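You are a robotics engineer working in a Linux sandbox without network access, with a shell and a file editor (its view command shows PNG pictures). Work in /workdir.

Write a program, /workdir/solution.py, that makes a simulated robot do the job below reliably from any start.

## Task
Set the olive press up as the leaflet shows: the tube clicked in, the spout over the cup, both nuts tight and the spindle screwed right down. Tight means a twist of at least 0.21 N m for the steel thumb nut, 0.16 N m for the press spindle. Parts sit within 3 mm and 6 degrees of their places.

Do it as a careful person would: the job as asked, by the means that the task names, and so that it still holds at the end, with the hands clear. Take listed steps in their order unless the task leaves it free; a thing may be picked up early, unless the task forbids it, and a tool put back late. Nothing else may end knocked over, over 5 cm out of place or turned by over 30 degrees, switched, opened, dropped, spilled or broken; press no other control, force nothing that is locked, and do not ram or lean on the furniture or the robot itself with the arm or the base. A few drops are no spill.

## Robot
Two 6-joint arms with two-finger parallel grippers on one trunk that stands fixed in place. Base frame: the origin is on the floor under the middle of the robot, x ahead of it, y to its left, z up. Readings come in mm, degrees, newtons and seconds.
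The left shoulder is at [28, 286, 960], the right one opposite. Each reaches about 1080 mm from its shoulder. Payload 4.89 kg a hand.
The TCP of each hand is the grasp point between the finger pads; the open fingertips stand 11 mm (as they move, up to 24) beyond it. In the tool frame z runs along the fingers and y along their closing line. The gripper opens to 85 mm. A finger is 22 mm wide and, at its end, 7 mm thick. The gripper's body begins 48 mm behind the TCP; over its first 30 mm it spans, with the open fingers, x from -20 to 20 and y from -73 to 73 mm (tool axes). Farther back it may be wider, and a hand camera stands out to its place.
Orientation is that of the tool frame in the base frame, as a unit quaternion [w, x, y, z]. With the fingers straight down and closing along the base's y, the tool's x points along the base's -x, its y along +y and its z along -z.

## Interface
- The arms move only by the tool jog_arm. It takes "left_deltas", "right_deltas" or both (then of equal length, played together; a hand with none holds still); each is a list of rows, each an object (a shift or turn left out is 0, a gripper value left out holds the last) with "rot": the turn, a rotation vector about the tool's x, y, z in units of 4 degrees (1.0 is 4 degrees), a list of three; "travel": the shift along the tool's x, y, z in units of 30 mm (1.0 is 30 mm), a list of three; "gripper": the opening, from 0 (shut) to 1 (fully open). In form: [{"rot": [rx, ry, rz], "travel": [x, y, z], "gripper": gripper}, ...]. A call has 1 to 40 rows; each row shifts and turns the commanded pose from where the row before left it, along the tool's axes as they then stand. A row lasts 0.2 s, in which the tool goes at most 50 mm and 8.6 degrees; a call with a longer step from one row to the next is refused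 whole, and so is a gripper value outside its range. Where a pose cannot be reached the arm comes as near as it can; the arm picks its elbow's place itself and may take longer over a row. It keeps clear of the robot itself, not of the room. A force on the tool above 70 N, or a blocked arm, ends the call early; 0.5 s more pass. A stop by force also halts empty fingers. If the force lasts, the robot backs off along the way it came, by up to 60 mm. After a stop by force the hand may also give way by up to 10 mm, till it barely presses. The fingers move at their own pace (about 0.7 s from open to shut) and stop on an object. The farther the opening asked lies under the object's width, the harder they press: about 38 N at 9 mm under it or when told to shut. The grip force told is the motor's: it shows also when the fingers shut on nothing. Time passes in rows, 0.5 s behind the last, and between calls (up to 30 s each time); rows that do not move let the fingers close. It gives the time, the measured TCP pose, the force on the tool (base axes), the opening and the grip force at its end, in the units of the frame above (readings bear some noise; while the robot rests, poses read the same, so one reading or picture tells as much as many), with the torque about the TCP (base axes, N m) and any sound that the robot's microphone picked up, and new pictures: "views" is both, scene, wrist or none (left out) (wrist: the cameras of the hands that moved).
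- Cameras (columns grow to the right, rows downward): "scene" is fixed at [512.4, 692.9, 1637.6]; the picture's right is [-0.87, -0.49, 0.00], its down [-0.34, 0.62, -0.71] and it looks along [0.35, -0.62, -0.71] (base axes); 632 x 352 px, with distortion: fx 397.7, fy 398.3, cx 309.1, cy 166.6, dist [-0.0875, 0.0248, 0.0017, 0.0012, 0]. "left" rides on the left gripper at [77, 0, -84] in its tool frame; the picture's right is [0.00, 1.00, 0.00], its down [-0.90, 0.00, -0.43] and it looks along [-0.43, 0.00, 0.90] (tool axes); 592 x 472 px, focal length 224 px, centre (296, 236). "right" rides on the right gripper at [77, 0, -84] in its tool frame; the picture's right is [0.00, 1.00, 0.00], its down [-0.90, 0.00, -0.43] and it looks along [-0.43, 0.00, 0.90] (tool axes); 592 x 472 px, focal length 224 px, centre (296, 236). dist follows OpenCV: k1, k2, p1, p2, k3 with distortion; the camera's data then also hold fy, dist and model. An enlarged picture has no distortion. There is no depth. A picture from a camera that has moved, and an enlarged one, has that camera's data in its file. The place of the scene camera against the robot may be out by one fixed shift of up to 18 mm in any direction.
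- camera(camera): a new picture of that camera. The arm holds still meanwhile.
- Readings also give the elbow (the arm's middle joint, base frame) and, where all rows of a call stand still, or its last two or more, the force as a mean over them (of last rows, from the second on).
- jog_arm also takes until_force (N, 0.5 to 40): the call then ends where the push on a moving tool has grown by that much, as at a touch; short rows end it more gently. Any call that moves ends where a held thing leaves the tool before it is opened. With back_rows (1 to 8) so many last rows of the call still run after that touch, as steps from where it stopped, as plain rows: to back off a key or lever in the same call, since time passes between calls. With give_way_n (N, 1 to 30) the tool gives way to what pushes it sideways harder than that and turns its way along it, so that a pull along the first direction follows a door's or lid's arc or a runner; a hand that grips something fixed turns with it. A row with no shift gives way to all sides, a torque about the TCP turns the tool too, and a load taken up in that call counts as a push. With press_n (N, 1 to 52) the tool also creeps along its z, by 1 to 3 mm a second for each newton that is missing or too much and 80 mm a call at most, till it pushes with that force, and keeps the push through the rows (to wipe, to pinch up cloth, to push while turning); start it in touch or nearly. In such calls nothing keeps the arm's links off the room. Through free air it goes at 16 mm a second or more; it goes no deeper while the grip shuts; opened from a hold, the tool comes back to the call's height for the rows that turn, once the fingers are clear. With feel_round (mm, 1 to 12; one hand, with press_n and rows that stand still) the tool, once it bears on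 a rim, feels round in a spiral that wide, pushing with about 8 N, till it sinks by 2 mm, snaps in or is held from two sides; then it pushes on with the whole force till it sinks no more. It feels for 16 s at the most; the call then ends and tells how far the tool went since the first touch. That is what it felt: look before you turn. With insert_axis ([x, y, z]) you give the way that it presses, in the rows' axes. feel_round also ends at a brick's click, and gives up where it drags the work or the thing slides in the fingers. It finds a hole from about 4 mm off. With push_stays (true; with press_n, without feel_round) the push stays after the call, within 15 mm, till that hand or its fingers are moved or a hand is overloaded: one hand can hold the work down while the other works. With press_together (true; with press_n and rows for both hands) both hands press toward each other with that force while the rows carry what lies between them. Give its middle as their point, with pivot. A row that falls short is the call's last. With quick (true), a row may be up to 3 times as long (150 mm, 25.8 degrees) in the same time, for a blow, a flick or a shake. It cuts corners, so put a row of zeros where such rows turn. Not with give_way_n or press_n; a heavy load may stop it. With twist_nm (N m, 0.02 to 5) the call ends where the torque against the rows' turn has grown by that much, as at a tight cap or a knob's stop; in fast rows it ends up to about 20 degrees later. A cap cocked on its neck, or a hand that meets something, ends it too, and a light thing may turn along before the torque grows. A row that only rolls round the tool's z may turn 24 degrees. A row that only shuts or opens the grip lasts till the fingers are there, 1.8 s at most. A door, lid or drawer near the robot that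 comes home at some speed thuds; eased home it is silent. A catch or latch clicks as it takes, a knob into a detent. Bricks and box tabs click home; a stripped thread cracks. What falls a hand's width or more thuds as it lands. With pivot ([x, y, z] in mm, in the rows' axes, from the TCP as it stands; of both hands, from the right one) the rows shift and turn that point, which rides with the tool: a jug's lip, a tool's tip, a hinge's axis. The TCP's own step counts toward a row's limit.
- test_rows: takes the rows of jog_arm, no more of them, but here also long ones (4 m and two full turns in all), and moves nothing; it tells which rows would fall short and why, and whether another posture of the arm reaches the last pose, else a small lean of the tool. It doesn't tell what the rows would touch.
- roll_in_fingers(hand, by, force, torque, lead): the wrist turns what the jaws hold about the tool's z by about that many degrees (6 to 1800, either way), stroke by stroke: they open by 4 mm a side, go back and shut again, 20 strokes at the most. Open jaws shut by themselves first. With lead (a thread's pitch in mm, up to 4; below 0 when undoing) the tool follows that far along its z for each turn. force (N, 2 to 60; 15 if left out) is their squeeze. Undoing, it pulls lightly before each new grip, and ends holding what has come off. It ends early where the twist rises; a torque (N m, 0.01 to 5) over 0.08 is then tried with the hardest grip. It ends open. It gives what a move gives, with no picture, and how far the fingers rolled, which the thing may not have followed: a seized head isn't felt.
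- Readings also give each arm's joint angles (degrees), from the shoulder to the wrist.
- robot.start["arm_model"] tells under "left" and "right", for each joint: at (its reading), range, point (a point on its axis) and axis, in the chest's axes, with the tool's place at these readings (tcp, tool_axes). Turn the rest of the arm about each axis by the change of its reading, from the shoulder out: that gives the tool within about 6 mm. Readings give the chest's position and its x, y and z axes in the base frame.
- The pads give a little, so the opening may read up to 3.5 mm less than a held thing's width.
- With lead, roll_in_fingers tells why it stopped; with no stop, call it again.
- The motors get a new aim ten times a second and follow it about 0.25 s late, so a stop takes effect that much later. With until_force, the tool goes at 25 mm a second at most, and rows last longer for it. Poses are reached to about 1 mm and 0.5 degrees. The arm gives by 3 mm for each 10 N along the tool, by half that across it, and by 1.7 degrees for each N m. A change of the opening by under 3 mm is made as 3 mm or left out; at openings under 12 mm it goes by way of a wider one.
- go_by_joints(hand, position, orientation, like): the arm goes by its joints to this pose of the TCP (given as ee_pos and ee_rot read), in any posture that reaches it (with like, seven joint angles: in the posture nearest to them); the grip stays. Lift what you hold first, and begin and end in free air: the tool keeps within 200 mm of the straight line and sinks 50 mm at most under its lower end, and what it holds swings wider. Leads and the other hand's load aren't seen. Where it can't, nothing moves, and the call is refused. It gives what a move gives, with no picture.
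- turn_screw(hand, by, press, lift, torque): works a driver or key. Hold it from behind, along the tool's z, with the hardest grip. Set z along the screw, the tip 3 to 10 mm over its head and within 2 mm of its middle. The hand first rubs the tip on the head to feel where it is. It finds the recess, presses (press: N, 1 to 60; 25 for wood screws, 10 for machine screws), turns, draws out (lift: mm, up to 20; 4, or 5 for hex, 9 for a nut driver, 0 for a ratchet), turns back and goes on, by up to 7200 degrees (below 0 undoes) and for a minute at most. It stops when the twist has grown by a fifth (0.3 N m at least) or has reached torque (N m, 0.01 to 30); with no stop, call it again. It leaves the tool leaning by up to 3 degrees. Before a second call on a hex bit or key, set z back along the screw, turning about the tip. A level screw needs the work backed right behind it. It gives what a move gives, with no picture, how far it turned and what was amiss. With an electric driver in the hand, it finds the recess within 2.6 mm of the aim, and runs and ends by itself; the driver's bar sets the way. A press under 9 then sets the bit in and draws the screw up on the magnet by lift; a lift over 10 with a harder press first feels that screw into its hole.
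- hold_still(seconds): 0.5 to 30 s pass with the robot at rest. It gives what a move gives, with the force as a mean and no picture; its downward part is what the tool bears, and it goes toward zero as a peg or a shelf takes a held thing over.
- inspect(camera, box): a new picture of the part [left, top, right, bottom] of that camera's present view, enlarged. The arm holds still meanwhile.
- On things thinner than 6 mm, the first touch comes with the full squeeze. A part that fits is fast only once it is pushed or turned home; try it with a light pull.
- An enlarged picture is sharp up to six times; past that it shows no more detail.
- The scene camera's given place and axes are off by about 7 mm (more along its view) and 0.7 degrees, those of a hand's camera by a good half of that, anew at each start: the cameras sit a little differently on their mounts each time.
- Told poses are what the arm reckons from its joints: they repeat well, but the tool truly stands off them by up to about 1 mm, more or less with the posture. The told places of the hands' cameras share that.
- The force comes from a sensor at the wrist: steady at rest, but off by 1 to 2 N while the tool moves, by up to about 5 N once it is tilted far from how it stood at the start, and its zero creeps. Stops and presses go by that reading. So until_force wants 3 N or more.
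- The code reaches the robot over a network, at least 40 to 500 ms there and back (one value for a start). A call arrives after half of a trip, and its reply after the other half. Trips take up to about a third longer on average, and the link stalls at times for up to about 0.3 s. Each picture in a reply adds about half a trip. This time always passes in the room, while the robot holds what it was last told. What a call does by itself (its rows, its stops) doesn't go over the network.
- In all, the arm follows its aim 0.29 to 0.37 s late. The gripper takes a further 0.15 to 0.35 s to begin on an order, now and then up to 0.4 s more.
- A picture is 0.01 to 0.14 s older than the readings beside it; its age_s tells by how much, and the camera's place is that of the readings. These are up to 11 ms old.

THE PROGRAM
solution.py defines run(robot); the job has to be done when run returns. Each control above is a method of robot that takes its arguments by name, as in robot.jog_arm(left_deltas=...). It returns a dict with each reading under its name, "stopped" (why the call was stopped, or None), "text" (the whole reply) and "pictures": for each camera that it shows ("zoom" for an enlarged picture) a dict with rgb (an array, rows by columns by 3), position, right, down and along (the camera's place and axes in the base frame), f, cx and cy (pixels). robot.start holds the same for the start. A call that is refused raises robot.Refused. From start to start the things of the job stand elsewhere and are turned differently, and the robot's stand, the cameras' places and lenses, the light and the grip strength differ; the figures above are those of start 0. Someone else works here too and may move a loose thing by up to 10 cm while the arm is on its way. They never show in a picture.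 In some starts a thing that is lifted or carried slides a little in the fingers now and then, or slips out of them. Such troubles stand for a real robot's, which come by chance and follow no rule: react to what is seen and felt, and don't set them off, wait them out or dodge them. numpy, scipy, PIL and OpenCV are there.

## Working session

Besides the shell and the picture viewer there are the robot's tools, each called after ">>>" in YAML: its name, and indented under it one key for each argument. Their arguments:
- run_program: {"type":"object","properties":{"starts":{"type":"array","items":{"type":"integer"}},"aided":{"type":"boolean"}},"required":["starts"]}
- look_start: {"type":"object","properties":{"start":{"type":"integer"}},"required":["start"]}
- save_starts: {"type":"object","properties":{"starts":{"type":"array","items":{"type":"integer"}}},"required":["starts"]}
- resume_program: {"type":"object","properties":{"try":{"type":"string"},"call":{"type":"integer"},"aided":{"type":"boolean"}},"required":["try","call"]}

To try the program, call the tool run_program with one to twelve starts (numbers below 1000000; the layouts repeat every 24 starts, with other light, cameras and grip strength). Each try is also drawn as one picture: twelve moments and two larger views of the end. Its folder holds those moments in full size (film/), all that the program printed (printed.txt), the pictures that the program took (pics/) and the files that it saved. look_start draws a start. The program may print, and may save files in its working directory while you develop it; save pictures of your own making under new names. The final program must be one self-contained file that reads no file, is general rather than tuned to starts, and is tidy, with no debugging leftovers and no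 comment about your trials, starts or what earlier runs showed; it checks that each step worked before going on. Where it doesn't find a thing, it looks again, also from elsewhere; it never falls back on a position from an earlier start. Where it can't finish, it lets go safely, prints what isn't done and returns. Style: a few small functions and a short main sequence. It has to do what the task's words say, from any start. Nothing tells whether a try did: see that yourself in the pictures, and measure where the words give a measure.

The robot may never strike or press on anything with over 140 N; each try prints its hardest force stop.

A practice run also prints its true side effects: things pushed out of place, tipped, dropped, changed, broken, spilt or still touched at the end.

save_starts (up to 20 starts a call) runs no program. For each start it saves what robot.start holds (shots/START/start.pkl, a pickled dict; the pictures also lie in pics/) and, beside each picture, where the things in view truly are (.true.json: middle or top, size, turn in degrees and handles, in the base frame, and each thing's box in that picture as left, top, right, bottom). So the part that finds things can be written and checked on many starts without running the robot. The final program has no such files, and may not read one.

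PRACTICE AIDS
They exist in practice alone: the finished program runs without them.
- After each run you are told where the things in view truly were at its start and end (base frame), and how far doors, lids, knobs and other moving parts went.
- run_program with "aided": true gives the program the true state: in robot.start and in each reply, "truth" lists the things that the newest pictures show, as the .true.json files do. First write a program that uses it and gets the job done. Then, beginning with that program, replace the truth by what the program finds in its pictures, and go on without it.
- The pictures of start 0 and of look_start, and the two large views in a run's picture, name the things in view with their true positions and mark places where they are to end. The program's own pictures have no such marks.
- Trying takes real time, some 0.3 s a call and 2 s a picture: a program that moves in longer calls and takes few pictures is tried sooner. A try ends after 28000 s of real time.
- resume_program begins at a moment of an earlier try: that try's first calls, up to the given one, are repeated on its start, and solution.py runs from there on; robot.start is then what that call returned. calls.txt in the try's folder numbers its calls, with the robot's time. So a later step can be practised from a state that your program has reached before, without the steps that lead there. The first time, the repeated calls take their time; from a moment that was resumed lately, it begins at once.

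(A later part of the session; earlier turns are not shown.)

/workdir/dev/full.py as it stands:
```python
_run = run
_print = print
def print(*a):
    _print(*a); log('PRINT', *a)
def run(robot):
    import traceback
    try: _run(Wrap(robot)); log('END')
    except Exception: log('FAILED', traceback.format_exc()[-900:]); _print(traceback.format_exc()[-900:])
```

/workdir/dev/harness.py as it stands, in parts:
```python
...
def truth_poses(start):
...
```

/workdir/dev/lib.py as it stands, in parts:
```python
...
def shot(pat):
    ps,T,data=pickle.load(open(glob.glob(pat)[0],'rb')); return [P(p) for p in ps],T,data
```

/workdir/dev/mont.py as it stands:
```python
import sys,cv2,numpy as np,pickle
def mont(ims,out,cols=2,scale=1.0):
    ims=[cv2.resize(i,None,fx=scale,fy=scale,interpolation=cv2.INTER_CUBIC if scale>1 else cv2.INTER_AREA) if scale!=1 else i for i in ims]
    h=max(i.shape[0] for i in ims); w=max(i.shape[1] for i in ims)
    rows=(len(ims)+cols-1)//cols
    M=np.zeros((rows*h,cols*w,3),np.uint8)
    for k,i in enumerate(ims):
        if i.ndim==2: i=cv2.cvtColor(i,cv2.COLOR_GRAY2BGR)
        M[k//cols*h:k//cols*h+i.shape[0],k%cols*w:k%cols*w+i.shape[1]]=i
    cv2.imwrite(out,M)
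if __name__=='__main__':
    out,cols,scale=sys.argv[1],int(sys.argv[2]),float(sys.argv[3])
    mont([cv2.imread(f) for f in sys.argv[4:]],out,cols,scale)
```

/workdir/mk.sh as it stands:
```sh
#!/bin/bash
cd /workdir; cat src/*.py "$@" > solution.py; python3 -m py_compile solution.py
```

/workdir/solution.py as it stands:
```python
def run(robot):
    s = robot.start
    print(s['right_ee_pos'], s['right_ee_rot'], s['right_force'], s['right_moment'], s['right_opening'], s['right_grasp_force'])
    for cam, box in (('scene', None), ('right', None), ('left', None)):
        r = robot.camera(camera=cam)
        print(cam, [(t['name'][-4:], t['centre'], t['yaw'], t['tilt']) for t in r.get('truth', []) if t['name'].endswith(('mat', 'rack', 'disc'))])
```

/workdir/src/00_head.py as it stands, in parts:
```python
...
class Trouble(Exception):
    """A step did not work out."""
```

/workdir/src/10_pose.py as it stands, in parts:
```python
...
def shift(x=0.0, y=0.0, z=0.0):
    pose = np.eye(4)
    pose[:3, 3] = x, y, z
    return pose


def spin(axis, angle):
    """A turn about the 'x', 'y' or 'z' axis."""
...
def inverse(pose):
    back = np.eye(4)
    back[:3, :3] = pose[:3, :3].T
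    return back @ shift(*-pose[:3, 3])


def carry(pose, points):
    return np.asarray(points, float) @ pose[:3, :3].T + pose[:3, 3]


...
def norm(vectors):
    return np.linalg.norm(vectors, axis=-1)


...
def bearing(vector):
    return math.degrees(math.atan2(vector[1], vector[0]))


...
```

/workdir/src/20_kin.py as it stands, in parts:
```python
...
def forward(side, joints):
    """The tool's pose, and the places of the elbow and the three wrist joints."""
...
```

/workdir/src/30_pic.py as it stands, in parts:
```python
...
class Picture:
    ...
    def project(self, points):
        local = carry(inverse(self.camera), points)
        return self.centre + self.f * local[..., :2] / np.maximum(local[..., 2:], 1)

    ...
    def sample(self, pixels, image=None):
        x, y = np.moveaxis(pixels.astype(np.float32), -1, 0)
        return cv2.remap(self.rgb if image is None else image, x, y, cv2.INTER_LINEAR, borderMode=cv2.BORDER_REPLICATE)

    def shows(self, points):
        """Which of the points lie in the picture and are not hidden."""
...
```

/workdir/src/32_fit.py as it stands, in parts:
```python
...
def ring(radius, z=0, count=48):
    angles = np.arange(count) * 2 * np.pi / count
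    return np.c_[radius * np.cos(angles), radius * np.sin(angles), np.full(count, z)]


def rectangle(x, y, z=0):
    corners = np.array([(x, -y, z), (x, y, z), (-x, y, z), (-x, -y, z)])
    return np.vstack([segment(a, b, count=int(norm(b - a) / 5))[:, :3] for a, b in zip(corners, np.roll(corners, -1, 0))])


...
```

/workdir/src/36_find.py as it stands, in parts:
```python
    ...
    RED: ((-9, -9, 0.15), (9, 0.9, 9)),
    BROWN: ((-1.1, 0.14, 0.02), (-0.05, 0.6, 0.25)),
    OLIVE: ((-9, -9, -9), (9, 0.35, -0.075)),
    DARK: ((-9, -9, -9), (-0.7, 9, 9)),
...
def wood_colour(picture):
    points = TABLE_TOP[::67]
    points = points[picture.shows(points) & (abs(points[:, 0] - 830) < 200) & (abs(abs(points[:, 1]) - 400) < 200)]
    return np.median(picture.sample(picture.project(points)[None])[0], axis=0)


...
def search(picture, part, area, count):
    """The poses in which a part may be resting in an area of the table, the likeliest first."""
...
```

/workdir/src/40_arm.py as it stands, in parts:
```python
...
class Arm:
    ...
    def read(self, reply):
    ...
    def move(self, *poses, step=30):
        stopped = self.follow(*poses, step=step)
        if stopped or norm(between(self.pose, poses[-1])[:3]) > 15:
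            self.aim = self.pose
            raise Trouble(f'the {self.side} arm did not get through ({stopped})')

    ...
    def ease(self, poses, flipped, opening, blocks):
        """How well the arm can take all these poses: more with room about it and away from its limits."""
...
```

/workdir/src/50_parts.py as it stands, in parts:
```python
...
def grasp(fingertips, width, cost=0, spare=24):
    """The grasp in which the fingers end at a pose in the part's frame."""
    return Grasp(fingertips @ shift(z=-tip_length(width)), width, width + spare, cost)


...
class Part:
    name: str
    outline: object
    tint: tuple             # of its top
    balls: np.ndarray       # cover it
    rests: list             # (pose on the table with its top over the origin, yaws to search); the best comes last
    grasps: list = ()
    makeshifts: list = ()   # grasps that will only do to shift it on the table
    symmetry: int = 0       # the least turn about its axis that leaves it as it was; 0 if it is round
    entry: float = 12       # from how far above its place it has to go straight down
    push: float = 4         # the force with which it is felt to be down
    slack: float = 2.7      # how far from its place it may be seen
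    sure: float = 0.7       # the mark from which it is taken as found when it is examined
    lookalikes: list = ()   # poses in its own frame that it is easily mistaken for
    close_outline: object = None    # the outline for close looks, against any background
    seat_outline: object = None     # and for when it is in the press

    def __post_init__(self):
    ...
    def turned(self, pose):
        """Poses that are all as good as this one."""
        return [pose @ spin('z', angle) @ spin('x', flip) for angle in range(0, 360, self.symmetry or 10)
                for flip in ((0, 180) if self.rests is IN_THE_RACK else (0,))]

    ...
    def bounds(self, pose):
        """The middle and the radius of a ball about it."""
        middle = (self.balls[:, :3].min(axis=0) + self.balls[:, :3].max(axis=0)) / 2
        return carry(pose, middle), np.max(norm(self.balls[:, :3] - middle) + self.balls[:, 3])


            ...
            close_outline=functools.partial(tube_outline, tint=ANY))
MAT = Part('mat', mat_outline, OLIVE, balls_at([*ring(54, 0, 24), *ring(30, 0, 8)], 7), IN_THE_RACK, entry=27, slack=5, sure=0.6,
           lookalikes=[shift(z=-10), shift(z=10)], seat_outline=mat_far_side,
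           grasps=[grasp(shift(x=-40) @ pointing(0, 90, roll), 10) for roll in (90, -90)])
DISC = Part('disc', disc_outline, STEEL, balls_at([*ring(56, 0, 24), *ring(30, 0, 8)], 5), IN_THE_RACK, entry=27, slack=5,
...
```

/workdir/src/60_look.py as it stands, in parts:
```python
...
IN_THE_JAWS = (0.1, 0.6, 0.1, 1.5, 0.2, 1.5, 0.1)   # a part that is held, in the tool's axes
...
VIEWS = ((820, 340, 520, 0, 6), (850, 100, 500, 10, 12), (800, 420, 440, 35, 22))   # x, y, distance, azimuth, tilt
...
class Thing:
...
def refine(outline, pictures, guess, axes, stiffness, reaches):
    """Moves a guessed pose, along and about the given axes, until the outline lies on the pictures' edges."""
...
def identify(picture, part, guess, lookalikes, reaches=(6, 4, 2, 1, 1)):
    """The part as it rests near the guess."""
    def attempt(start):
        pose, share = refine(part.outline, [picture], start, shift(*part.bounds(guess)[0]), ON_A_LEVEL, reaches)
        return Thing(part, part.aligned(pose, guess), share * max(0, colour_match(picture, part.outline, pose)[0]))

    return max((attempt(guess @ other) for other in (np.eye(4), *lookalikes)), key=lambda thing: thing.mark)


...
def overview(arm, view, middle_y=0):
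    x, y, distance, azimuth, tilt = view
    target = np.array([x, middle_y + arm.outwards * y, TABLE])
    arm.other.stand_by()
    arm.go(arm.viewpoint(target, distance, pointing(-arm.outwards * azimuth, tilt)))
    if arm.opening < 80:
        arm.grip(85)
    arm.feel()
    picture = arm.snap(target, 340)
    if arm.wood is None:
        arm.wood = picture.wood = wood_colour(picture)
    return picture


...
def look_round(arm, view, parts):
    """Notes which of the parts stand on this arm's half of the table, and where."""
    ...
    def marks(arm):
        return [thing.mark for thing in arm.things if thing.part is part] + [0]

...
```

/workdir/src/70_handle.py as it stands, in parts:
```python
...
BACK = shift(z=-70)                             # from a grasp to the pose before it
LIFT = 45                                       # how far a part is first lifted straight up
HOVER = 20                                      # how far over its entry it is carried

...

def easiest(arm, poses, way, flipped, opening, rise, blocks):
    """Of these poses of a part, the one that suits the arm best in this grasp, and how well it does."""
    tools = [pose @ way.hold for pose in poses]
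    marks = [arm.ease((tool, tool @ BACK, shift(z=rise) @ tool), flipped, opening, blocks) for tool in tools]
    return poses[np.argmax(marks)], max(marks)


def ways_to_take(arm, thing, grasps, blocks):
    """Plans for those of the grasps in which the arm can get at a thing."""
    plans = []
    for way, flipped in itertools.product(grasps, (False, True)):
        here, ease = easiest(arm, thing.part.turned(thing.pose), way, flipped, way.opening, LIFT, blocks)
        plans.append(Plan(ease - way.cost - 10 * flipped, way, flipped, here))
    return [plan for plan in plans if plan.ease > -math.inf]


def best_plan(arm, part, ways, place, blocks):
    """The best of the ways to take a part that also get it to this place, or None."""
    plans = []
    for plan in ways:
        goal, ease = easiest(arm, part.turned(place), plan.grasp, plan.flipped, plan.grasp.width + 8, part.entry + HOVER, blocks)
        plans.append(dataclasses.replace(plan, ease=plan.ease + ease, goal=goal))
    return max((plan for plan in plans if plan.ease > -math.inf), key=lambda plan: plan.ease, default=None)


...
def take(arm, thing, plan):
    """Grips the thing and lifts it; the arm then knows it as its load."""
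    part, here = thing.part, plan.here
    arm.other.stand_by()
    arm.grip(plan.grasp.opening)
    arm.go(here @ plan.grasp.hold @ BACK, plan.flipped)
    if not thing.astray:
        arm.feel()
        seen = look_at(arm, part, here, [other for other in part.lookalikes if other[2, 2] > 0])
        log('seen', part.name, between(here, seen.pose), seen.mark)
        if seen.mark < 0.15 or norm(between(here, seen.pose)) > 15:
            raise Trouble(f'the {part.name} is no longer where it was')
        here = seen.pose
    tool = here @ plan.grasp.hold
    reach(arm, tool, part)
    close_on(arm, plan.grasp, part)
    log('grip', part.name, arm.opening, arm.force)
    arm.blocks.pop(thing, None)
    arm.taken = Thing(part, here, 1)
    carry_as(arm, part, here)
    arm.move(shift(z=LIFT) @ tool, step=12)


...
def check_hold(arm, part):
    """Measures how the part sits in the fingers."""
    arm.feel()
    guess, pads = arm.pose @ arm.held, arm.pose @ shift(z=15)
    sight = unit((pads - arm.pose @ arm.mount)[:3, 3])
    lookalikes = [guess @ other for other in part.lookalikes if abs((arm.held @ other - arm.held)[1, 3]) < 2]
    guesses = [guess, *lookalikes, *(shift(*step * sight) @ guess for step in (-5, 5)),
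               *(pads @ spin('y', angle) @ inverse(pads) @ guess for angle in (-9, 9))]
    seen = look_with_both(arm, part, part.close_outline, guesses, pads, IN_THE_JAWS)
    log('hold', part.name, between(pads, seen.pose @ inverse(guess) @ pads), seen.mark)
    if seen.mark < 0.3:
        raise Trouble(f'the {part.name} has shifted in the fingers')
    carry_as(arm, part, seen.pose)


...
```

```bash
cd /workdir; ls shots | tr '\n' ' '; ls runs | tr '\n' ' '; cat > dev/w3.py <<'E'
exec(open('/workdir/dev/lib.py').read())
log=lambda *a:None
ALL=[CUP, PAN, TUBE, MAT, MAT, DISC, MAT, MAT, BLOCK, BEAM, NUT, NUT, SPINDLE]
class A: pass
half=int(sys.argv[1]); marks={}
for d in sorted(glob.glob('runs/02[89]*')+glob.glob('runs/03[0124]*'))[half::2]:
    s=int(d.split('start')[1])%24
    tr=truth_poses(s)
    for f in sorted(glob.glob(d+'/f*_round.pkl'))[:2]:
        if int(f.split('/')[-1][1:5])>45: continue
        ps,T,press=shot(f); p=ps[0]
        a=A(); a.side='left' if p.camera[1,3]>press[1,3] else 'right'; a.outwards=1 if a.side=='left' else -1
        a.press=press; a.things=[]; a.blocks={'rack':[]}
        p.wood=wood_colour(p)
        overview=lambda *x:p
        look_round(a,VIEWS[0],ALL)
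        out=[]
        for t in a.things:
            n='spindle block' if t.part is STAND else t.part.name
            e=min([norm((t.part.bounds(t.pose)[0]-t.part.bounds(Q)[0])[:2]) for Q in tr.get(n,[])]+[999])
            marks.setdefault((n,e<12),[]).append(t.mark)
            if e>12: out.append(f'FALSE {n} {t.pose[:2,3].round()} {t.mark:.2f}')
        for n,Qs in tr.items():
            for Q in Qs:
                if n in 'cup pan tube mat disc block beam nut spindle'.split() and a.outwards*(Q[1,3]-press[1,3])>60 and not any(t.part.name==n and norm((t.part.bounds(t.pose)[0]-t.part.bounds(Q)[0])[:2])<12 for t in a.things): out.append(f'MISS {n} {Q[:2,3].round()}')
        if out: print(f[5:-10],a.side,*out,flush=True)
for k,v in sorted(marks.items()): print(k,len(v),np.percentile(v,[0,10,50,100]))
E
(OMP_NUM_THREADS=1 python3 dev/w3.py 0 > /tmp/w0.txt 2>&1 &) ; time OMP_NUM_THREADS=1 python3 dev/w3.py 1 > /tmp/w1.txt 2>&1; sleep 20; cat /tmp/w0.txt /tmp/w1.txt | cut -c1-200
```

```text
0 1 10 11 12 13 14 15 16 17 18 19 2 20 21 22 23 3 4 5 6 7 8 9 002_start1 004_start0 005_start0 006_start0 007_start0 008_start0 009_start0 009_start18 009_start21 010_start0 010_start18 010_start21 011_start0 012_start26 012_start28 012_start32 012_start34 012_start37 012_start40 012_start43 012_start47 013_start0 014_start0 014_start1 014_start5 015_start5 016_start0 017_start0 018_start0 019_start0 020_start0 021_start0 022_start0 023_start0 024_start0 024_start1 024_start10 024_start13 024_start2 024_start8 025_start1 026_start1 027_start1 028_start0 028_start1 028_start10 028_start13 028_start2 028_start8 029_start13 030_start0 030_start1 030_start10 030_start2 030_start3 030_start8 031_start0 031_start1 031_start10 031_start13 031_start2 031_start8 032_start49 032_start50 032_start51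 032_start52 032_start53 032_start56 033_start52 034_start48 034_start55 034_start57 034_start58 034_start59 034_start60 034_start62 034_start63 034_start65 034_start67 034_start68 034_start71 035_start58 028_start0/f0033 left FALSE spindle [938. 612.] 0.18
028_start10/f0033 left FALSE spindle [936. 563.] 0.17
030_start1/f0033 left FALSE spindle [934. 612.] 0.18
030_start1/f0037 right FALSE spindle block [ 749. -462.] 0.99
030_start2/f0037 right FALSE tube [1090. -287.] 0.15
030_start8/f0033 left FALSE spindle [823. 611.] 0.15
031_start1/f0037 right FALSE spindle block [ 750. -463.] 1.00
031_start13/f0033 left FALSE nut [666. 169.] 0.19 FALSE spindle [821. 611.] 0.15
031_start13/f0037 right FALSE spindle block [ 751. -463.] 0.79
034_start55/f0031 left FALSE spindle [938. 563.] 0.19
034_start63/f0031 left FALSE nut [1068.  292.] 0.22 FALSE nut [1063.  264.] 0.21
034_start63/f0035 right FALSE spindle block [ 750. -410.] 0.99
034_start67/f0031 left FALSE spindle [938. 561.] 0.20 FALSE nut [989. 142.] 0.19
034_start67/f0035 right FALSE spindle block [ 764. -523.] 0.90
('beam', np.True_) 18 [0.59 0.61 0.81 0.93]
('block', np.True_) 18 [0.2  0.25 0.48 0.65]
('cup', np.True_) 18 [0.34 0.37 0.49 0.54]
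('disc', np.True_) 18 [0.34 0.34 0.44 0.57]
('mat', np.True_) 72 [0.4  0.47 0.63 0.84]
('nut', np.False_) 4 [0.19 0.19 0.2  0.22]
('nut', np.True_) 36 [0.57 0.63 0.86 1.  ]
('pan', np.True_) 18 [0.58 0.64 0.83 0.93]
('spindle', False) 7 [0.15 0.15 0.18 0.2 ]
('spindle', np.True_) 18 [0.32 0.41 0.51 0.91]
('spindle block', False) 5 [0.79 0.84 0.99 1.  ]
('spindle block', np.True_) 7 [0.84 0.91 1.   1.  ]
('tube', np.False_) 1 [0.15 0.15 0.15 0.15]
('tube', np.True_) 18 [0.3  0.3  0.42 0.55]
028_start1/f0033 left FALSE spindle [936. 612.] 0.15
028_start1/f0037 right FALSE spindle block [ 750. -463.] 1.00
028_start13/f0033 left FALSE spindle [939. 611.] 0.19
028_start13/f0037 right FALSE tube [1011. -498.] 0.16 FALSE spindle block [ 751. -463.] 0.79
030_start0/f0033 left FALSE spindle [937. 613.] 0.20
030_start10/f0032 left FALSE spindle [937. 563.] 0.19
030_start3/f0033 left FALSE spindle [938. 613.] 0.20
030_start3/f0037 right FALSE spindle block [ 751. -462.] 1.00
031_start0/f0033 left FALSE spindle [935. 611.] 0.17
031_start10/f0032 left FALSE spindle [938. 562.] 0.16
031_start2/f0037 right FALSE tube [ 958. -350.] 0.15
032_start49/f0031 left FALSE spindle [939. 611.] 0.16
032_start49/f0035 right FALSE spindle block [ 749. -461.] 0.86
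032_start51/f0035 right FALSE spindle block [ 751. -461.] 0.97
032_start53/f0031 left FALSE spindle [933. 660.] 0.16
032_start53/f0035 right FALSE spindle block [ 749. -412.] 1.00
034_start48/f0031 left FALSE spindle [941. 613.] 0.20
034_start57/f0031 left FALSE spindle [939. 612.] 0.16
034_start59/f0031 left FALSE spindle [940. 664.] 0.17
034_start59/f0035 right FALSE spindle block [ 751. -412.] 0.96
('beam', np.True_) 18 [0.46 0.61 0.88 0.98]
('block', np.True_) 18 [0.31 0.32 0.45 0.66]
('cup', np.True_) 18 [0.31 0.42 0.5  0.56]
('disc', np.True_) 18 [0.29 0.3  0.43 0.52]
('mat', np.True_) 72 [0.32 0.43 0.61 0.84]
('nut', np.True_) 36 [0.52 0.6  0.73 1.  ]
('pan', np.True_) 18 [0.33 0.42 0.73 0.92]
('spindle', False) 12 [0.15 0.16 0.17 0.2 ]
('spindle', np.True_) 18 [0.38 0.42 0.49 0.9 ]
('spindle block', False) 7 [0.79 0.83 0.97 1.  ]
('spindle block', np.True_) 5 [0.78 0.81 0.99 1.  ]
('tube', np.False_) 2 [0.15 0.15 0.15 0.16]
('tube', np.True_) 18 [0.3  0.39 0.49 0.6 ]
real	5m57.685s
user	5m54.542s
sys	0m0.907s
```

```bash
cd /workdir; cat > dev/w4.py <<'E'
exec(open('/workdir/dev/lib.py').read())
def feats(rgb,wood):
    r,g,bl=np.moveaxis(np.log((rgb+10)/(wood+10)),-1,0); br=(r+g+bl)/3; c=bl-r
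    return np.stack([br,c-0.45*br,r-g+0.45*c],-1)
PTS=dict(block=np.vstack([ring(45,12,24),ring(52,12,24)]),pan=np.vstack([ring(60,4,24),ring(40,4,24)]),nut=ring(10,17,12),beam=rectangle(12,90,24),cup=ring(12,3,12))
res={}
for d in sorted(glob.glob('runs/02[89]*')+glob.glob('runs/03[0124]*')):
    s=int(d.split('start')[1])%24
    tr=truth_poses(s)
    for f in sorted(glob.glob(d+'/f*_round.pkl'))[:2]:
        if int(f.split('/')[-1][1:5])>45: continue
        ps,T,press=shot(f); p=ps[0]; o=1 if p.camera[1,3]>press[1,3] else -1
        w=wood_colour(p)
        pts=TABLE_TOP[::67]; pts=pts[p.shows(pts)&(abs(pts[:,0]-830)<200)&(abs(abs(pts[:,1])-400)<200)]
        F=feats(p.sample(p.project(pts)[None],cv2.GaussianBlur(p.rgb,(0,0),0.8))[0],w)
        res.setdefault('wood25',[]).append(np.percentile(F,25,axis=0)); res.setdefault('wood75',[]).append(np.percentile(F,75,axis=0))
        for n,X in PTS.items():
            for Q in tr.get(n,[]):
                if o*(Q[1,3]-press[1,3])>60:
                    res.setdefault(n,[]).append(np.median(feats(p.sample(p.project(carry(Q,X))[None])[0],w),axis=0))
        for Q in tr.get('mat',[]):
            if o*(Q[1,3]-press[1,3])>60:
                X=carry(Q,ring(54,0,72)); X=X[X[:,2]>Q[2,3]+35]
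                res.setdefault('mat',[]).append(np.median(feats(p.sample(p.project(X)[None])[0],w),axis=0))
for k,v in res.items():
    v=np.array(v); print(k,len(v),*(np.percentile(v[:,i],[0,10,50,90,100]) for i in range(3)))
E
python3 dev/w4.py
```

```text
wood25 72 [-0.47 -0.45 -0.18 -0.13 -0.09] [-0.08 -0.03 -0.02  0.    0.02] [-0.04 -0.02 -0.01 -0.    0.  ]
wood75 72 [0.05 0.06 0.09 0.21 0.25] [0.01 0.03 0.06 0.16 0.23] [-0.01  0.01  0.02  0.03  0.05]
pan 36 [0.12 0.17 0.22 0.28 0.32] [0.22 0.23 0.27 0.3  0.33] [-0.01  0.01  0.03  0.04  0.05]
beam 36 [-0.47 -0.4  -0.2  -0.12 -0.1 ] [-0.06 -0.03  0.02  0.06  0.08] [0.31 0.33 0.36 0.4  0.41]
cup 36 [-2.03 -1.91 -1.48 -0.87 -0.72] [0.61 1.   1.51 1.82 2.03] [-0.    0.05  0.17  0.23  0.24]
block 36 [-0.59 -0.55 -0.43 -0.3  -0.25] [0.16 0.17 0.26 0.28 0.32] [0.1  0.11 0.13 0.14 0.15]
nut 72 [0.14 0.25 0.41 0.56 0.64] [0.24 0.28 0.32 0.36 0.41] [-0.01  0.02  0.03  0.05  0.06]
mat 144 [-0.12  0.09  0.24  0.34  0.43] [-0.22 -0.14 -0.06  0.01  0.08] [-0.16 -0.14 -0.11 -0.09 -0.06]
```

```bash
cd /workdir; python3 - <<'E'
p='src/60_look.py'; s=open(p).read()
s=s.replace("    if arm.wood is None:\n","    if arm.wood is None or view == VIEWS[0]:\n")
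open(p,'w').write(s)
p='src/36_find.py'; s=open(p).read()
s=s.replace("BROWN: ((-1.1, 0.14, 0.02), (-0.05, 0.6, 0.25))","BROWN: ((-1.1, 0.09, 0.05), (-0.05, 0.6, 0.25))").replace("(9, 0.35, -0.075)","(9, 0.35, -0.07)")
open(p,'w').write(s)
E
cat > dev/p1.py <<'E'
exec(open('/workdir/dev/lib.py').read())
import re
for d in sorted(glob.glob('runs/03[24]*')):
    out=[]
    for l in open(d+'/log.txt'):
        m=re.search(r'plan (mat|disc) (\w+) plan_move (\S+) \[(.*?)\] \[(.*?)\]',l)
        if m:
            q=np.array(m[4].split(),float); T=forward(m[2],q)[0]
            out.append(f'{m[1][0]}{m[2][0]}{np.degrees(np.arccos(-T[2,2])):.0f}')
    print(d[5:],*out[:8])
E
python3 dev/p1.py; cat dev/g8.py; grep -n -A14 "grip mat" runs/034_start58/log.txt | sed -n 15,60p | cut -c1-200
```

```text
032_start49 mr40 mr40 dr40 mr70 mr69
032_start50 mr80 mr51 dr50
032_start51 mr41 mr39 dr50 mr39 mr39
032_start52 mr41 mr40 dr60 mr71 mr51
032_start53 mr50 mr49 mr39 mr60 mr60
032_start56 mr40 mr59 mr70 dr40
034_start48 mr71 mr80 mr52 mr50
034_start55 mr50 mr80 mr49 mr67 mr74 mr71 mr71
034_start57 mr50 mr44 mr50 dr51 mr70 mr70 mr61
034_start58 mr40 mr70 mr31 dr40 mr30 mr59 mr70 mr70
034_start59 mr40 mr50 mr50 mr79 mr69 mr67 mr50 mr49
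034_start60 mr70 mr50 mr48 mr40 mr51 mr51 mr51 mr51
034_start62 mr70 mr51 mr80 mr50
034_start63 mr50 mr40 mr50 mr50 mr50 mr50 mr51 mr50
034_start65 mr40 mr40 mr59 mr60
034_start67
034_start68 mr80 mr50 mr51 mr60
034_start71 mr70 mr80 mr38 mr40
"""plans for all layouts: python3 dev/g8.py JITTER part..."""
exec(open('/workdir/dev/lib.py').read())
import time
Y0={0:-50,1:-50,2:50,3:-50,4:0,5:0,6:0,7:-50,8:-50,9:-50,10:-100,11:0,12:0,13:-50,14:50,15:0,16:0,17:0,18:0,19:-100,20:-50,21:-50,22:-50,23:50}
order=['cup','pan','tube','mat','disc','block','beam','nut','spindle','spindle block']
seat=dict(cup=[shift(RING_X,0,BOARD)],pan=[shift(z=BED)],tube=[shift(z=814)],mat=[shift(z=860),shift(z=873)],disc=[shift(z=860)],block=[shift(z=858)],beam=[shift(z=904)],nut=[shift(0,-105,935.5),shift(0,105,935.5)],spindle=[shift(z=907)])
rng=np.random.default_rng(0); J=float(sys.argv[1])
for s in range(24):
    tp=truth_poses(s); press=shift(920 if s==8 else 870,Y0[s]); out=[]
    L,R,_=state('runs/032_start49/state_1cup.pkl'); L.press=R.press=press
    for name in sys.argv[2:]:
        part=globals()[name.upper()]; A=L if name in('cup','pan','tube','beam') else R
        A.blocks.clear(); A.blocks.update(table=[TABLE_BLOCK],press=press_blocks(press))
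        things=[Thing(STAND if n=='spindle block' else globals()[n.upper()],T,1) for n in order[order.index(name):] for T in tp.get(n,[])]
        A.blocks.update({t:t.part.blocks(t.pose) for t in things})
        A.blocks['rack']=[(*T[:2,3],bearing(T[:,2]),26,52,0,RACK_TOP) for T in tp['mat']+tp['disc']]
        for n in order[:order.index(name)]:
            if n!='nut': A.blocks[n]=globals()[n.upper()].blocks(press@(seat[n][0] if n not in('mat','disc') else shift(z=830)))
        for k,t in enumerate(t for t in things if t.part is part):
            if J:
                P0=t.pose
                for _ in range(50):
                    a=rng.uniform(0,2*np.pi); t.pose=shift(J*np.cos(a),J*np.sin(a))@P0
                    b=carry_balls(t.pose,part.balls)
                    if gaps(b,A.obstacles(t,'table')).min()>10 and b[:,0].min()>590: break
            r='NONE'
            for arm,pl in itertools.product((A,A.other),(plan_move,plan_shift)):
                p=pl(arm,t,press@seat[name][k%len(seat[name])],arm.obstacles(t,'table'))
                if p:
                    T=p.here@p.grasp.hold
                    r=f"{arm.side[0]} {pl.__name__[5:]} e{p.ease:.0f} c{p.grasp.cost:.0f} lean{math.degrees(math.asin(T[2,1])):.0f} el{backward(arm.side,T,p.flipped)[2]:.0f}"; break
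            out.append(f'{name} {part.bounds(t.pose)[0][:2].round()} {bearing(t.pose[:,1]):.0f}: {r}')
    print(s,' | '.join(out),flush=True)
73-[230 399s] round right nut [ 784. -368.] 1.00; spindle [ 781. -499.] 0.89; mat [ 930. -382.] 0.74; nut [ 666. -492.] 0.74; mat [ 908. -485.] 0.73; block [ 657. -329.] 0.62; mat [ 938. -331.] 0.54; 
--
77:[244 429s] grip mat 9.90 [0.9 3.7 6. ]
78-[246 434s]    TEXT stopped in row 15 (right hand): the held thing left the tool; the commanded pose is now the measured one
79-[246 434s]    at [ 755.5 -341.3  889.8] [2.2, 4.0, 4.7] 0.00
80-[246 434s] PRINT Mishap: the right arm did not get through (stopped in row 15 (right hand): the held thing left the tool; the commanded pose is now the measured one).
81-[246 434s] TROUBLE the right arm did not get through (stopped in row 15 (right hand): the held thing left the tool; the commanded pose is now the measured one) []
82-[246 434s] STATE stray246
83-[256 452s] round right nut [ 777. -369.] 0.93; spindle [ 781. -499.] 0.90; mat [ 825. -303.] 0.74; mat [ 846. -352.] 0.73; mat [ 876. -454.] 0.68; nut [ 667. -492.] 0.60; block [ 657. -328.] 0.56; 
84-[260 464s] round left beam [973. 231.] 0.86; spindle [939. 561.] 0.17;
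85-[270 483s] stray mat 15 [ 824.99 -303.31  807.  ] -> [ 824.12 -304.68  808.42] [-0.35  0.94  0.  ] 0.75 [(824, -304, 808, 20, 90), (847, -350, 808, -160, 90), (869, -101, 819, 56, 180), (874, -452,
86-[270 483s] plan mat right plan_move 66.47 [ -7.  49.  60. -43. -76. -24.] [  4.  45.  94.  50. -63. -90.]
87:[281 510s] grip mat 9.90 [0.3 1.9 1.7]
88-[286 518s] hold mat [-2.09  0.3   1.62  0.11  0.   -0.07] 0.86
89-[290 524s]    down 24 [-0.06  0.02 24.08] [-0.3  0.1  0. ]
90-[291 525s]    down 21 [-0.06  0.02 21.08] [ 0.   0.3 -0.1]
91-[292 526s]    down 18 [-0.16 -0.18 17.68] [-0.3  0.5 -0.4]
92-[293 528s]    down 15 [-0.16 -0.08 14.68] [-0.3  0.   0. ]
93-[294 529s]    down 12 [ 0.04 -0.18 11.58] [ 0.1  0.1 -0.3]
94-[295 530s]    down 9 [-0.06 -0.08  9.48] [-0.1  0.2  0. ]
95-[296 531s]    down 6 [-0.26 -0.08  6.18] [-0.2 -0.1  0. ]
96-[297 533s]    down 3 [-0.16 -0.08  2.68] [0.3 0.  0.1]
97-[298 534s]    down 0 [ 0.04 -0.18 -0.02] [-0.2  0.5  0.1]
98-[298 534s] lower [ 0.04 -0.18 -0.02] [-0.2  0.5  0.1] [-0.17  0.27]
99-[307 553s] sits mat [-2.18 -2.   -1.2   0.02  0.11  0.  ] 0.51 [(870, -101, 829, 9, 0)]
100-[307 553s] STATE 5mat
101-[313 559s] round right spindle [ 782. -499.] 0.87; nut [ 777. -368.] 0.72; mat [ 848. -352.] 0.68; nut [ 666. -493.] 0.63; mat [ 878. -454.] 0.55; block [ 657. -329.] 0.54; disc [ 896. -500.] 0.38
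--
123:[372 668s] grip mat 9.90 [-0.1  1.8  1.6]
124-[374 674s]    TEXT stopped in row 21 (right hand): the held thing left the tool; the commanded pose is now the measured one
125-[374 674s]    at [ 726.3 -201.   901.9] [1.9, 4.2, 3.8] 0.00
126-[374 674s] PRINT Mishap: the right arm did not get through (stopped in row 21 (right hand): the held thing left the tool; the commanded pose is now the measured one).
127-[374 674s] TROUBLE the right arm did not get through (stopped in row 21 (right hand): the held thing left the tool; the commanded pose is now the measured one) []
128-[374 674s] STATE stray374
129-[384 693s] round right spindle [ 781. -499.] 0.79; nut [ 666. -492.] 0.74; block [ 657. -329.] 0.39; mat [ 998. -355.] 0.34; mat [1010. -246.] 0.31; nut [ 770. -371.] 0.31;
130-[388 705s] round left beam [973. 230.] 0.85;
131-[392 716s] aim off [-0.38  1.6  -0.49  0.17 -0.12  0.07]
132-[398 725s] stray mat 15 [ 998.15 -354.65  807.  ] -> [1003.57 -355.14  799.89] [-0.49  0.87 -0.06] 0.89 [(869, -101, 819, 56, 180), (869, -101, 829, 9, 0), (1003, -355, 800, -157, 87), (1036, -226
133-[398 725s] plan mat right plan_move 51.86 [-15.  65.  40. -24. -55. -29.] [  9.  45.  95.  50. -79. -90.]
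134:[407 748s] grip mat 9.90 [1.1 3.3 2.7]
135-[412 759s] hold mat [-0.46 -0.33  0.13 -0.04  0.   -0.09] 0.75
136-[416 764s]    down 24 [-0.33 -0.08 23.94] [0.  0.2 0.4]
137-[417 766s]    down 21 [-0.33  0.02 20.44] [0.  0.  0.4]
138-[418 767s]    down 18 [-0.03  0.02 17.34] [0.  0.1 0.2]
139-[419 768s]    down 15 [-0.03 -0.08 15.04] [-0.3  0.1  0.6]
140-[420 769s]    down 12 [-0.33 -0.18 11.74] [0.1 0.  0.4]
```

```bash
cd /workdir; grep -hE "plan (mat|disc)|seen (mat|disc)|grip (mat|disc)|hold (mat|disc)|TROUBLE" runs/034_start57/log.txt | cut -c1-150 | head -40; echo; grep -hE "plan (mat|disc)|seen (mat|disc)|grip (mat|disc)|hold (mat|disc)|TROUBLE" runs/034_start58/log.txt | cut -c1-150 | head -24;  cat runs/03[24]*/log.txt | grep -E "hold (mat|disc)" | awk '{print}' | sed 's/.*hold//' | python3 -c "
import sys,re,numpy as np
a=np.array([[float(x) for x in re.findall(r'-?\d+\.\d*',l)] for l in sys.stdin]); print(np.percentile(np.linalg.norm(a[:,:3],axis=1),[10,50,75,90,95,100]))"
```

```text
[185 328s] plan mat right plan_move 67.24 [-10.  52.  59. -20. -78. -10.] [  9.  47.  91.  48. -69.  90.]
[191 348s] seen mat [ 0.36 -0.3   2.29  0.01  0.01  0.  ] 0.9372449
[198 359s] grip mat 10.00 [0.3 4.1 1.1]
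[199 361s] TROUBLE the right arm did not get through (stopped in row 4 (right hand): the held thing left the tool; the commanded pose is now the measu
[225 418s] plan mat right plan_move 66.43 [-10.  56.  49. -32. -80. -11.] [  9.  47.  91.  48. -69. -90.]
[232 440s] grip mat 10.00 [0.2 3.5 2. ]
[238 454s] hold mat [1.68 0.31 0.13 0.19 0.   0.02] 0.85
[266 495s] plan mat right plan_move 67.20 [ -6.  52.  59. -19. -82.  -7.] [  9.  47.  91.  48. -69. -90.]
[272 516s] seen mat [ 0.12  0.1  -2.17 -0.46  0.54 -0.  ] 0.8890843
[276 523s] grip mat 10.00 [0.7 4.5 1.1]
[281 532s] hold mat [ 0.94  0.74 -0.67 -0.04  0.    0.42] 0.84
[309 574s] plan disc right plan_move 77.40 [-15.  53.  57. -21. -75. -13.] [  9.  47.  91.  48. -69. -90.]
[315 594s] seen disc [ 1.24  1.04 -2.39 -0.12  0.15 -0.  ] 0.43595904
[319 602s] grip disc 4.00 [0.7 3.7 1.1]
[324 613s] hold disc [ 0.4   0.76 -0.71  0.27  0.   -0.22] 0.97
[356 659s] plan mat right plan_move 50.23 [ -1.  47.  81.  18. -85.  -2.] [ 14.  47.  91.  48. -84.  90.]
[362 679s] seen mat [ 1.08  0.39 -1.89 -0.37  1.01 -0.  ] 0.87879324
[366 686s] grip mat 10.00 [-0.3  5.2  0.9]
[371 697s] hold mat [-2.29 -0.33 -2.62 -0.26 -0.    0.12] 0.78
[402 742s] plan mat right plan_move 64.46 [  4.  48.  80.  18. -89.  -0.] [ 14.  46.  91.  47. -84. -90.]
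[408 766s] seen mat [-1.32 -0.48 -2.34 -0.5   1.38 -0.01] 0.8174557
[415 778s] grip mat 10.00 [-0.4  5.2  1. ]
[420 788s] hold mat [ 7.49  1.24  2.58 -0.07  0.    0.12] 0.35
[437 809s] hold mat [-30.51   0.2  -28.28  -0.    -0.    -0.57] 0.67
[437 809s] TROUBLE the mat would not go into its place [(856, -93, 908, -79, 1), (869, -52, 819, -1, 0), (869, -52, 829, -4, 0), (869, -51, 843, 75, 1
[480 895s] plan mat right plan_move 65.08 [  3.  48.  72.   1. -86.  -2.] [ 14.  46.  91.  47. -84.  90.]
[491 922s] grip mat 10.00 [0.1 4.9 1.2]
[496 932s] hold mat [-0.37 -0.06  0.12 -0.1  -0.    0.17] 0.76
[575 1057s] TROUBLE the beam is no longer where it was [(969, 243, 752, 137, 0)]
[918 1823s] TROUBLE the spindle is no longer where it was [(840, -559, 757, -8, 74)]
[929 1843s] TROUBLE the spindle is no longer where it was [(840, -559, 757, -8, 74)]
[940 1863s] TROUBLE the spindle is no longer where it was [(840, -559, 757, -8, 74)]

[185 319s] plan mat right plan_move 67.74 [-10.  55.  49. -36. -91.   1.] [  4.  45.  94.  50. -63.  90.]
[191 337s] seen mat [ 0.04 -0.05  0.06  0.32  0.27  0.  ] 0.9273317
[194 342s] grip mat 9.90 [-0.1  2.2  3.7]
[200 355s] hold mat [-1.07  0.13  1.25 -0.12 -0.    0.03] 0.72
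[231 399s] plan mat right plan_move 68.57 [ -4.  47.  82.  19. -96.   2.] [  4.  45.  94.  50. -63. -90.]
[237 418s] seen mat [-0.53 -0.19 -0.43 -0.09  0.25 -0.  ] 0.9134503
[244 429s] grip mat 9.90 [0.9 3.7 6. ]
[246 434s] TROUBLE the right arm did not get through (stopped in row 15 (right hand): the held thing left the tool; the commanded pose is now the meas
[270 483s] plan mat right plan_move 66.47 [ -7.  49.  60. -43. -76. -24.] [  4.  45.  94.  50. -63. -90.]
[281 510s] grip mat 9.90 [0.3 1.9 1.7]
[286 518s] hold mat [-2.09  0.3   1.62  0.11  0.   -0.07] 0.86
[314 559s] plan disc right plan_move 67.06 [-24.  58.  46. -45. -63. -37.] [  4.  45.  94.  50. -63. -90.]
[320 577s] seen disc [-0.23 -0.28 -0.72 -0.02  0.02 -0.  ] 0.622049
[327 588s] grip disc 4.20 [-0.1  1.7  2.5]
[332 600s] hold disc [-1.64  0.41  0.57  0.65 -0.   -0.07] 0.96
[361 641s] plan mat right plan_move 55.85 [-11.  53.  52. -49. -75. -27.] [  9.  45.  95.  50. -79. -90.]
[367 660s] seen mat [ 0.38  0.65 -0.32  0.15 -0.09 -0.  ] 0.8484358
[372 668s] grip mat 9.90 [-0.1  1.8  1.6]
[374 674s] TROUBLE the right arm did not get through (stopped in row 21 (right hand): the held thing left the tool; the commanded pose is now the meas
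[398 725s] plan mat right plan_move 51.86 [-15.  65.  40. -24. -55. -29.] [  9.  45.  95.  50. -79. -90.]
[407 748s] grip mat 9.90 [1.1 3.3 2.7]
[412 759s] hold mat [-0.46 -0.33  0.13 -0.04  0.   -0.09] 0.75
[460 844s] plan mat right plan_move 44.64 [-13.  78.  21. -28. -35. -31.] [  9.  44.  95.  49. -79. -90.]
[467 863s] seen mat [ 0.69  0.25  0.33  0.16 -0.45 -0.  ] 0.38809633
[ 0.23153269  1.15351636  2.26755259  3.13784037  5.14311182 41.60118388]
```

```bash
cd /workdir; python3 - <<'E'
def sub(p,*pairs):
    s=open(p).read()
    for a,b in pairs:
        assert s.count(a)==1,(p,a,s.count(a)); s=s.replace(a,b)
    open(p,'w').write(s)
sub('src/50_parts.py',
("    entry: float = 12 ","    lift: float = 45        # how far it is first lifted straight up\n    hang: float = 0         # how much it counts that it hangs under the fingers, where it cannot swing down\n    entry: float = 12 "),
("IN_THE_RACK, entry=27, slack=5, sure=0.6,\n           lookalikes=[shift(z=-10), shift(z=10)], seat_outline=mat_far_side,\n           grasps=[grasp(shift(x=-40)",
 "IN_THE_RACK,\n           lift=105, hang=25, entry=27, slack=5, sure=0.6, lookalikes=[shift(z=-10), shift(z=10)], seat_outline=mat_far_side,\n           grasps=[grasp(shift(x=-35)"),
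("IN_THE_RACK, entry=27, slack=5,\n            lookalikes=[shift(z=-4), shift(z=4)], close_outline=disc_face,\n            grasps=[grasp(shift(x=-40)",
 "IN_THE_RACK,\n            lift=105, hang=25, entry=27, slack=5, lookalikes=[shift(z=-4), shift(z=4)], close_outline=disc_face,\n            grasps=[grasp(shift(x=-35)"))
sub('src/70_handle.py',
("LIFT = 45                                       # how far a part is first lifted straight up\n",""),
('''def easiest(arm, poses, way, flipped, opening, rise, blocks):
    """Of these poses of a part, the one that suits the arm best in this grasp, and how well it does."""
    tools = [pose @ way.hold for pose in poses]
    marks = [arm.ease((tool, tool @ BACK, shift(z=rise) @ tool), flipped, opening, blocks) for tool in tools]
''','''def easiest(arm, part, place, way, flipped, opening, rise, blocks):
    """The turn of a part at a place that suits the arm best in this grasp, and how well it does."""
    poses = part.turned(place)
    marks = [arm.ease((tool, tool @ BACK, shift(z=rise) @ tool), flipped, opening, blocks) - part.hang * tool[2, 2]
             for tool in poses @ way.hold]
'''),
("easiest(arm, thing.part.turned(thing.pose), way, flipped, way.opening, LIFT, blocks)","easiest(arm, thing.part, thing.pose, way, flipped, way.opening, thing.part.lift, blocks)"),
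("easiest(arm, part.turned(place), plan.grasp","easiest(arm, part, place, plan.grasp"),
("arm.move(shift(z=LIFT) @ tool, step=12)","arm.move(shift(z=part.lift) @ tool, step=12)"),
("for angle in (-9, 9))]","for angle in (-36, -21, -9, 9, 21, 36))]"),
("if seen.mark < 0.3:\n        raise Trouble(f'the {part.name} has shifted","if seen.mark < 0.42:\n        raise Trouble(f'the {part.name} has shifted"))
sub('src/60_look.py',
("    return max((attempt(guess @ other) for other in (np.eye(4), *lookalikes)), key=lambda thing: thing.mark)",
 "    starts = [guess @ other for other in (np.eye(4), *lookalikes)]\n    return max((attempt(start) for start in starts if norm((start - guess)[2, :3]) < 0.1), key=lambda thing: thing.mark)"))
E
cat > dev/p2.py <<'E'
exec(open('/workdir/dev/g8.py').read().replace("lean{math.degrees(math.asin(T[2,1])):.0f}","t{math.degrees(math.acos(-T[2,2])):.0f}").replace("{name} {part.bounds(t.pose)[0][:2].round()} {bearing(t.pose[:,1]):.0f}: ",""))
E
time python3 dev/p2.py 0 mat disc | cut -c1-170; cat > dev/m6.py <<'E'
exec(open('/workdir/dev/lib.py').read())
for f in ('runs/034_start57/f0420_hold_mat.pkl','runs/034_start57/f0437_hold_mat.pkl'):
    ps,T,(guesses,pads,press,tr)=shot(f); g=guesses[0]
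    for a in (0,-9,9,-21,21,-36,36):
        for reaches in ((6,4,3,2,1,1),(11.5,5,3,2,1,1)):
            pose,sh=refine(mat_outline,ps,pads@spin('y',a)@inverse(pads)@g,pads,IN_THE_JAWS,reaches)
            print(a,(inverse(pads)@pose)[:3,3].round(1),round(sh,2),end=' | ')
        print()
E
python3 dev/m6.py
```

```text
0 r move e75 c0 t40 el56 | r move e84 c0 t40 el50 | r move e73 c0 t40 el40 | r move e69 c0 t70 el70 | r move e87 c0 t40 el62
1 r move e75 c0 t40 el49 | r move e85 c0 t40 el46 | r move e73 c0 t40 el41 | r move e80 c0 t50 el53 | r move e86 c0 t40 el51
2 r move e72 c0 t50 el50 | r move e82 c0 t50 el54 | r move e73 c0 t40 el39 | r move e83 c0 t40 el41 | r move e84 c0 t50 el59
3 r move e75 c0 t40 el50 | r move e84 c0 t40 el50 | r move e74 c0 t40 el49 | r move e83 c0 t40 el47 | r move e82 c0 t50 el59
4 r move e76 c0 t40 el56 | r move e84 c0 t40 el51 | r move e75 c0 t40 el45 | r move e82 c0 t40 el37 | r move e87 c0 t40 el58
5 r move e75 c0 t40 el45 | r move e84 c0 t40 el43 | r move e74 c0 t40 el39 | r move e81 c0 t50 el54 | r move e83 c0 t50 el61
6 r move e74 c0 t40 el43 | r move e84 c0 t40 el47 | r move e75 c0 t40 el49 | r move e84 c0 t40 el51 | r move e85 c0 t40 el51
7 r move e72 c0 t50 el52 | r move e81 c0 t40 el36 | r move e72 c0 t50 el54 | r move e81 c0 t50 el55 | r move e83 c0 t50 el53
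8 r move e75 c0 t40 el48 | r move e84 c0 t40 el50 | r move e75 c0 t40 el50 | r move e84 c0 t40 el50 | r move e84 c0 t40 el47
9 r move e72 c0 t50 el56 | r move e83 c0 t40 el40 | r move e74 c0 t40 el41 | r move e83 c0 t40 el40 | r move e83 c0 t50 el57
10 r move e75 c0 t40 el51 | r move e84 c0 t40 el48 | r move e74 c0 t40 el43 | r move e81 c0 t40 el36 | r move e86 c0 t40 el53
11 r move e75 c0 t40 el46 | r move e81 c0 t40 el36 | r move e71 c0 t50 el45 | r move e69 c0 t50 el31 | r move e86 c0 t40 el53
12 r move e74 c0 t40 el42 | r move e85 c0 t40 el46 | r move e75 c0 t40 el47 | r move e84 c0 t40 el48 | r move e83 c0 t40 el47
13 r move e75 c0 t40 el55 | r move e84 c0 t40 el53 | r move e75 c0 t40 el51 | r move e84 c0 t40 el46 | r move e87 c0 t40 el55
14 r move e73 c0 t40 el39 | r move e83 c0 t40 el40 | r move e72 c0 t40 el40 | r move e81 c0 t40 el37 | r move e83 c0 t50 el53
15 r move e75 c0 t40 el45 | r move e83 c0 t40 el45 | r move e73 c0 t40 el43 | r move e82 c0 t40 el38 | r move e82 c0 t50 el52
16 r move e72 c0 t40 el37 | r move e82 c0 t40 el39 | r move e73 c0 t40 el40 | r move e82 c0 t40 el38 | r move e83 c0 t50 el55
17 r move e74 c0 t40 el40 | r move e84 c0 t40 el44 | r move e75 c0 t40 el46 | r move e84 c0 t40 el47 | r move e84 c0 t40 el47
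18 r move e74 c0 t40 el40 | r move e81 c0 t50 el52 | r move e71 c0 t50 el44 | r move e74 c0 t50 el33 | r move e84 c0 t50 el62
19 r move e74 c0 t40 el42 | r move e81 c0 t40 el37 | r move e72 c0 t50 el50 | r move e65 c0 t50 el43 | r move e84 c0 t50 el62
20 r move e72 c0 t40 el36 | r move e81 c0 t40 el37 | r move e72 c0 t40 el37 | r move e81 c0 t50 el55 | r move e83 c0 t50 el52
21 r move e74 c0 t40 el43 | r move e82 c0 t40 el40 | r move e71 c0 t40 el36 | r move e80 c0 t50 el49 | r move e78 c0 t60 el57
22 r move e75 c0 t40 el51 | r move e83 c0 t40 el43 | r move e71 c0 t50 el50 | r move e78 c0 t50 el39 | r move e87 c0 t40 el57
23 r move e75 c0 t40 el55 | r move e84 c0 t40 el57 | r move e75 c0 t40 el58 | r move e84 c0 t40 el57 | r move e86 c0 t40 el55
0 [ 6.9  1.  52.3] 0.32 | 0 [ 6.8  1.1 52.5] 0.33 | 
-9 [-3.7  0.2 41.5] 0.23 | -9 [-12.8   0.7  47.7] 0.32 | 
9 [ 7.6  1.1 51.2] 0.33 | 9 [ 7.7  1.1 51.3] 0.33 | 
-21 [-26.9   0.8  46.2] 0.26 | -21 [-40.    1.   21.6] 0.79 | 
21 [22.4  0.2 45.1] 0.29 | 21 [16.6  0.7 53.7] 0.4 | 
-36 [-40.2   1.   21.8] 0.79 | -36 [-40.1   0.9  21.7] 0.79 | 
36 [28.1  0.1 37.7] 0.31 | 36 [28.6  0.4 37.4] 0.13 | 
0 [ 1.5  1.1 56.6] 0.32 | 0 [ 1.4  1.  56.6] 0.33 | 
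-9 [-1.1  0.9 50.2] 0.26 | -9 [-23.2   1.2  22.5] 0.7 | 
9 [ 7.1  1.  53.9] 0.29 | 9 [ 6.2  1.2 54. ] 0.27 | 
-21 [-23.5   1.1  22.4] 0.7 | -21 [-23.4   1.3  22.7] 0.8 | 
21 [26.3  1.3 46.9] 0.22 | 21 [24.5  2.2 41.2] 0.29 | 
-36 [-23.6   1.1  22.4] 0.77 | -36 [-23.7   1.2  22.3] 0.76 | 
36 [45.   1.7 30.4] 0.23 | 36 [42.8  1.8 31.3] 0.22 | 
real	0m20.452s
user	0m20.514s
sys	0m0.112s
```

```bash
cd /workdir; python3 dev/p2.py 100 mat disc | grep -E "NONE|t[789]0" | cut -c1-170; ./mk.sh dev/harness.py dev/full.py
```

```text
0 r move e68 c0 t40 el61 | NONE | NONE | NONE | r move e84 c0 t50 el57
1 r move e45 c0 t40 el42 | NONE | NONE | r move e87 c0 t40 el53 | r move e89 c0 t30 el59
2 NONE | NONE | NONE | r move e82 c0 t40 el53 | r move e80 c0 t60 el58
3 NONE | r move e94 c0 t30 el55 | r move e63 c0 t50 el69 | r move e80 c0 t40 el43 | r move e85 c0 t40 el54
4 r move e70 c0 t40 el56 | NONE | r move e64 c0 t60 el59 | r move e91 c0 t40 el56 | r move e89 c0 t30 el68
5 r move e72 c0 t40 el51 | NONE | r move e69 c0 t50 el58 | r move e87 c0 t40 el47 | r move e83 c0 t50 el60
8 r move e83 c0 t40 el60 | r move e66 c0 t40 el38 | r move e85 c0 t30 el61 | NONE | r move e85 c0 t40 el54
9 NONE | NONE | NONE | r move e71 c0 t50 el50 | r move e77 c0 t60 el46
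10 r move e73 c0 t40 el56 | r move e88 c0 t30 el54 | NONE | r move e86 c0 t40 el54 | r move e80 c0 t60 el58
11 r move e73 c0 t40 el64 | NONE | NONE | NONE | r move e87 c0 t40 el62
12 r move e83 c0 t40 el65 | r move e72 c0 t40 el48 | NONE | r move e82 c0 t40 el51 | r move e83 c0 t50 el59
14 r move e83 c0 t40 el59 | NONE | r move e81 c0 t40 el58 | r move e77 c0 t50 el52 | r move e75 c0 t60 el40
15 r move e85 c0 t30 el54 | r move e80 c0 t40 el54 | NONE | r move e77 c0 t50 el53 | r move e82 c0 t40 el45
16 r move e83 c0 t40 el62 | r move e79 c0 t50 el52 | r move e85 c0 t30 el53 | NONE | r move e78 c0 t60 el49
18 r move e74 c0 t40 el49 | NONE | NONE | r move e88 c0 t50 el58 | r move e87 c0 t40 el54
19 r move e73 c0 t40 el48 | r move e94 c0 t30 el52 | NONE | r move e92 c0 t40 el59 | r move e78 c0 t50 el40
20 r move e83 c0 t40 el61 | r move e78 c0 t50 el59 | r move e85 c0 t30 el53 | r move e78 c0 t40 el38 | r move e75 c0 t70 el52
21 r move e84 c0 t30 el52 | r move e81 c0 t40 el46 | r move e82 c0 t40 el67 | NONE | r move e80 c0 t50 el50
22 r move e73 c0 t40 el60 | r move e55 c0 t40 el50 | NONE | r move e67 c0 t60 el60 | r move e90 c0 t30 el59
23 r move e83 c0 t30 el49 | r move e80 c0 t40 el59 | NONE | r move e81 c0 t40 el59 | r move e86 c0 t40 el60
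```

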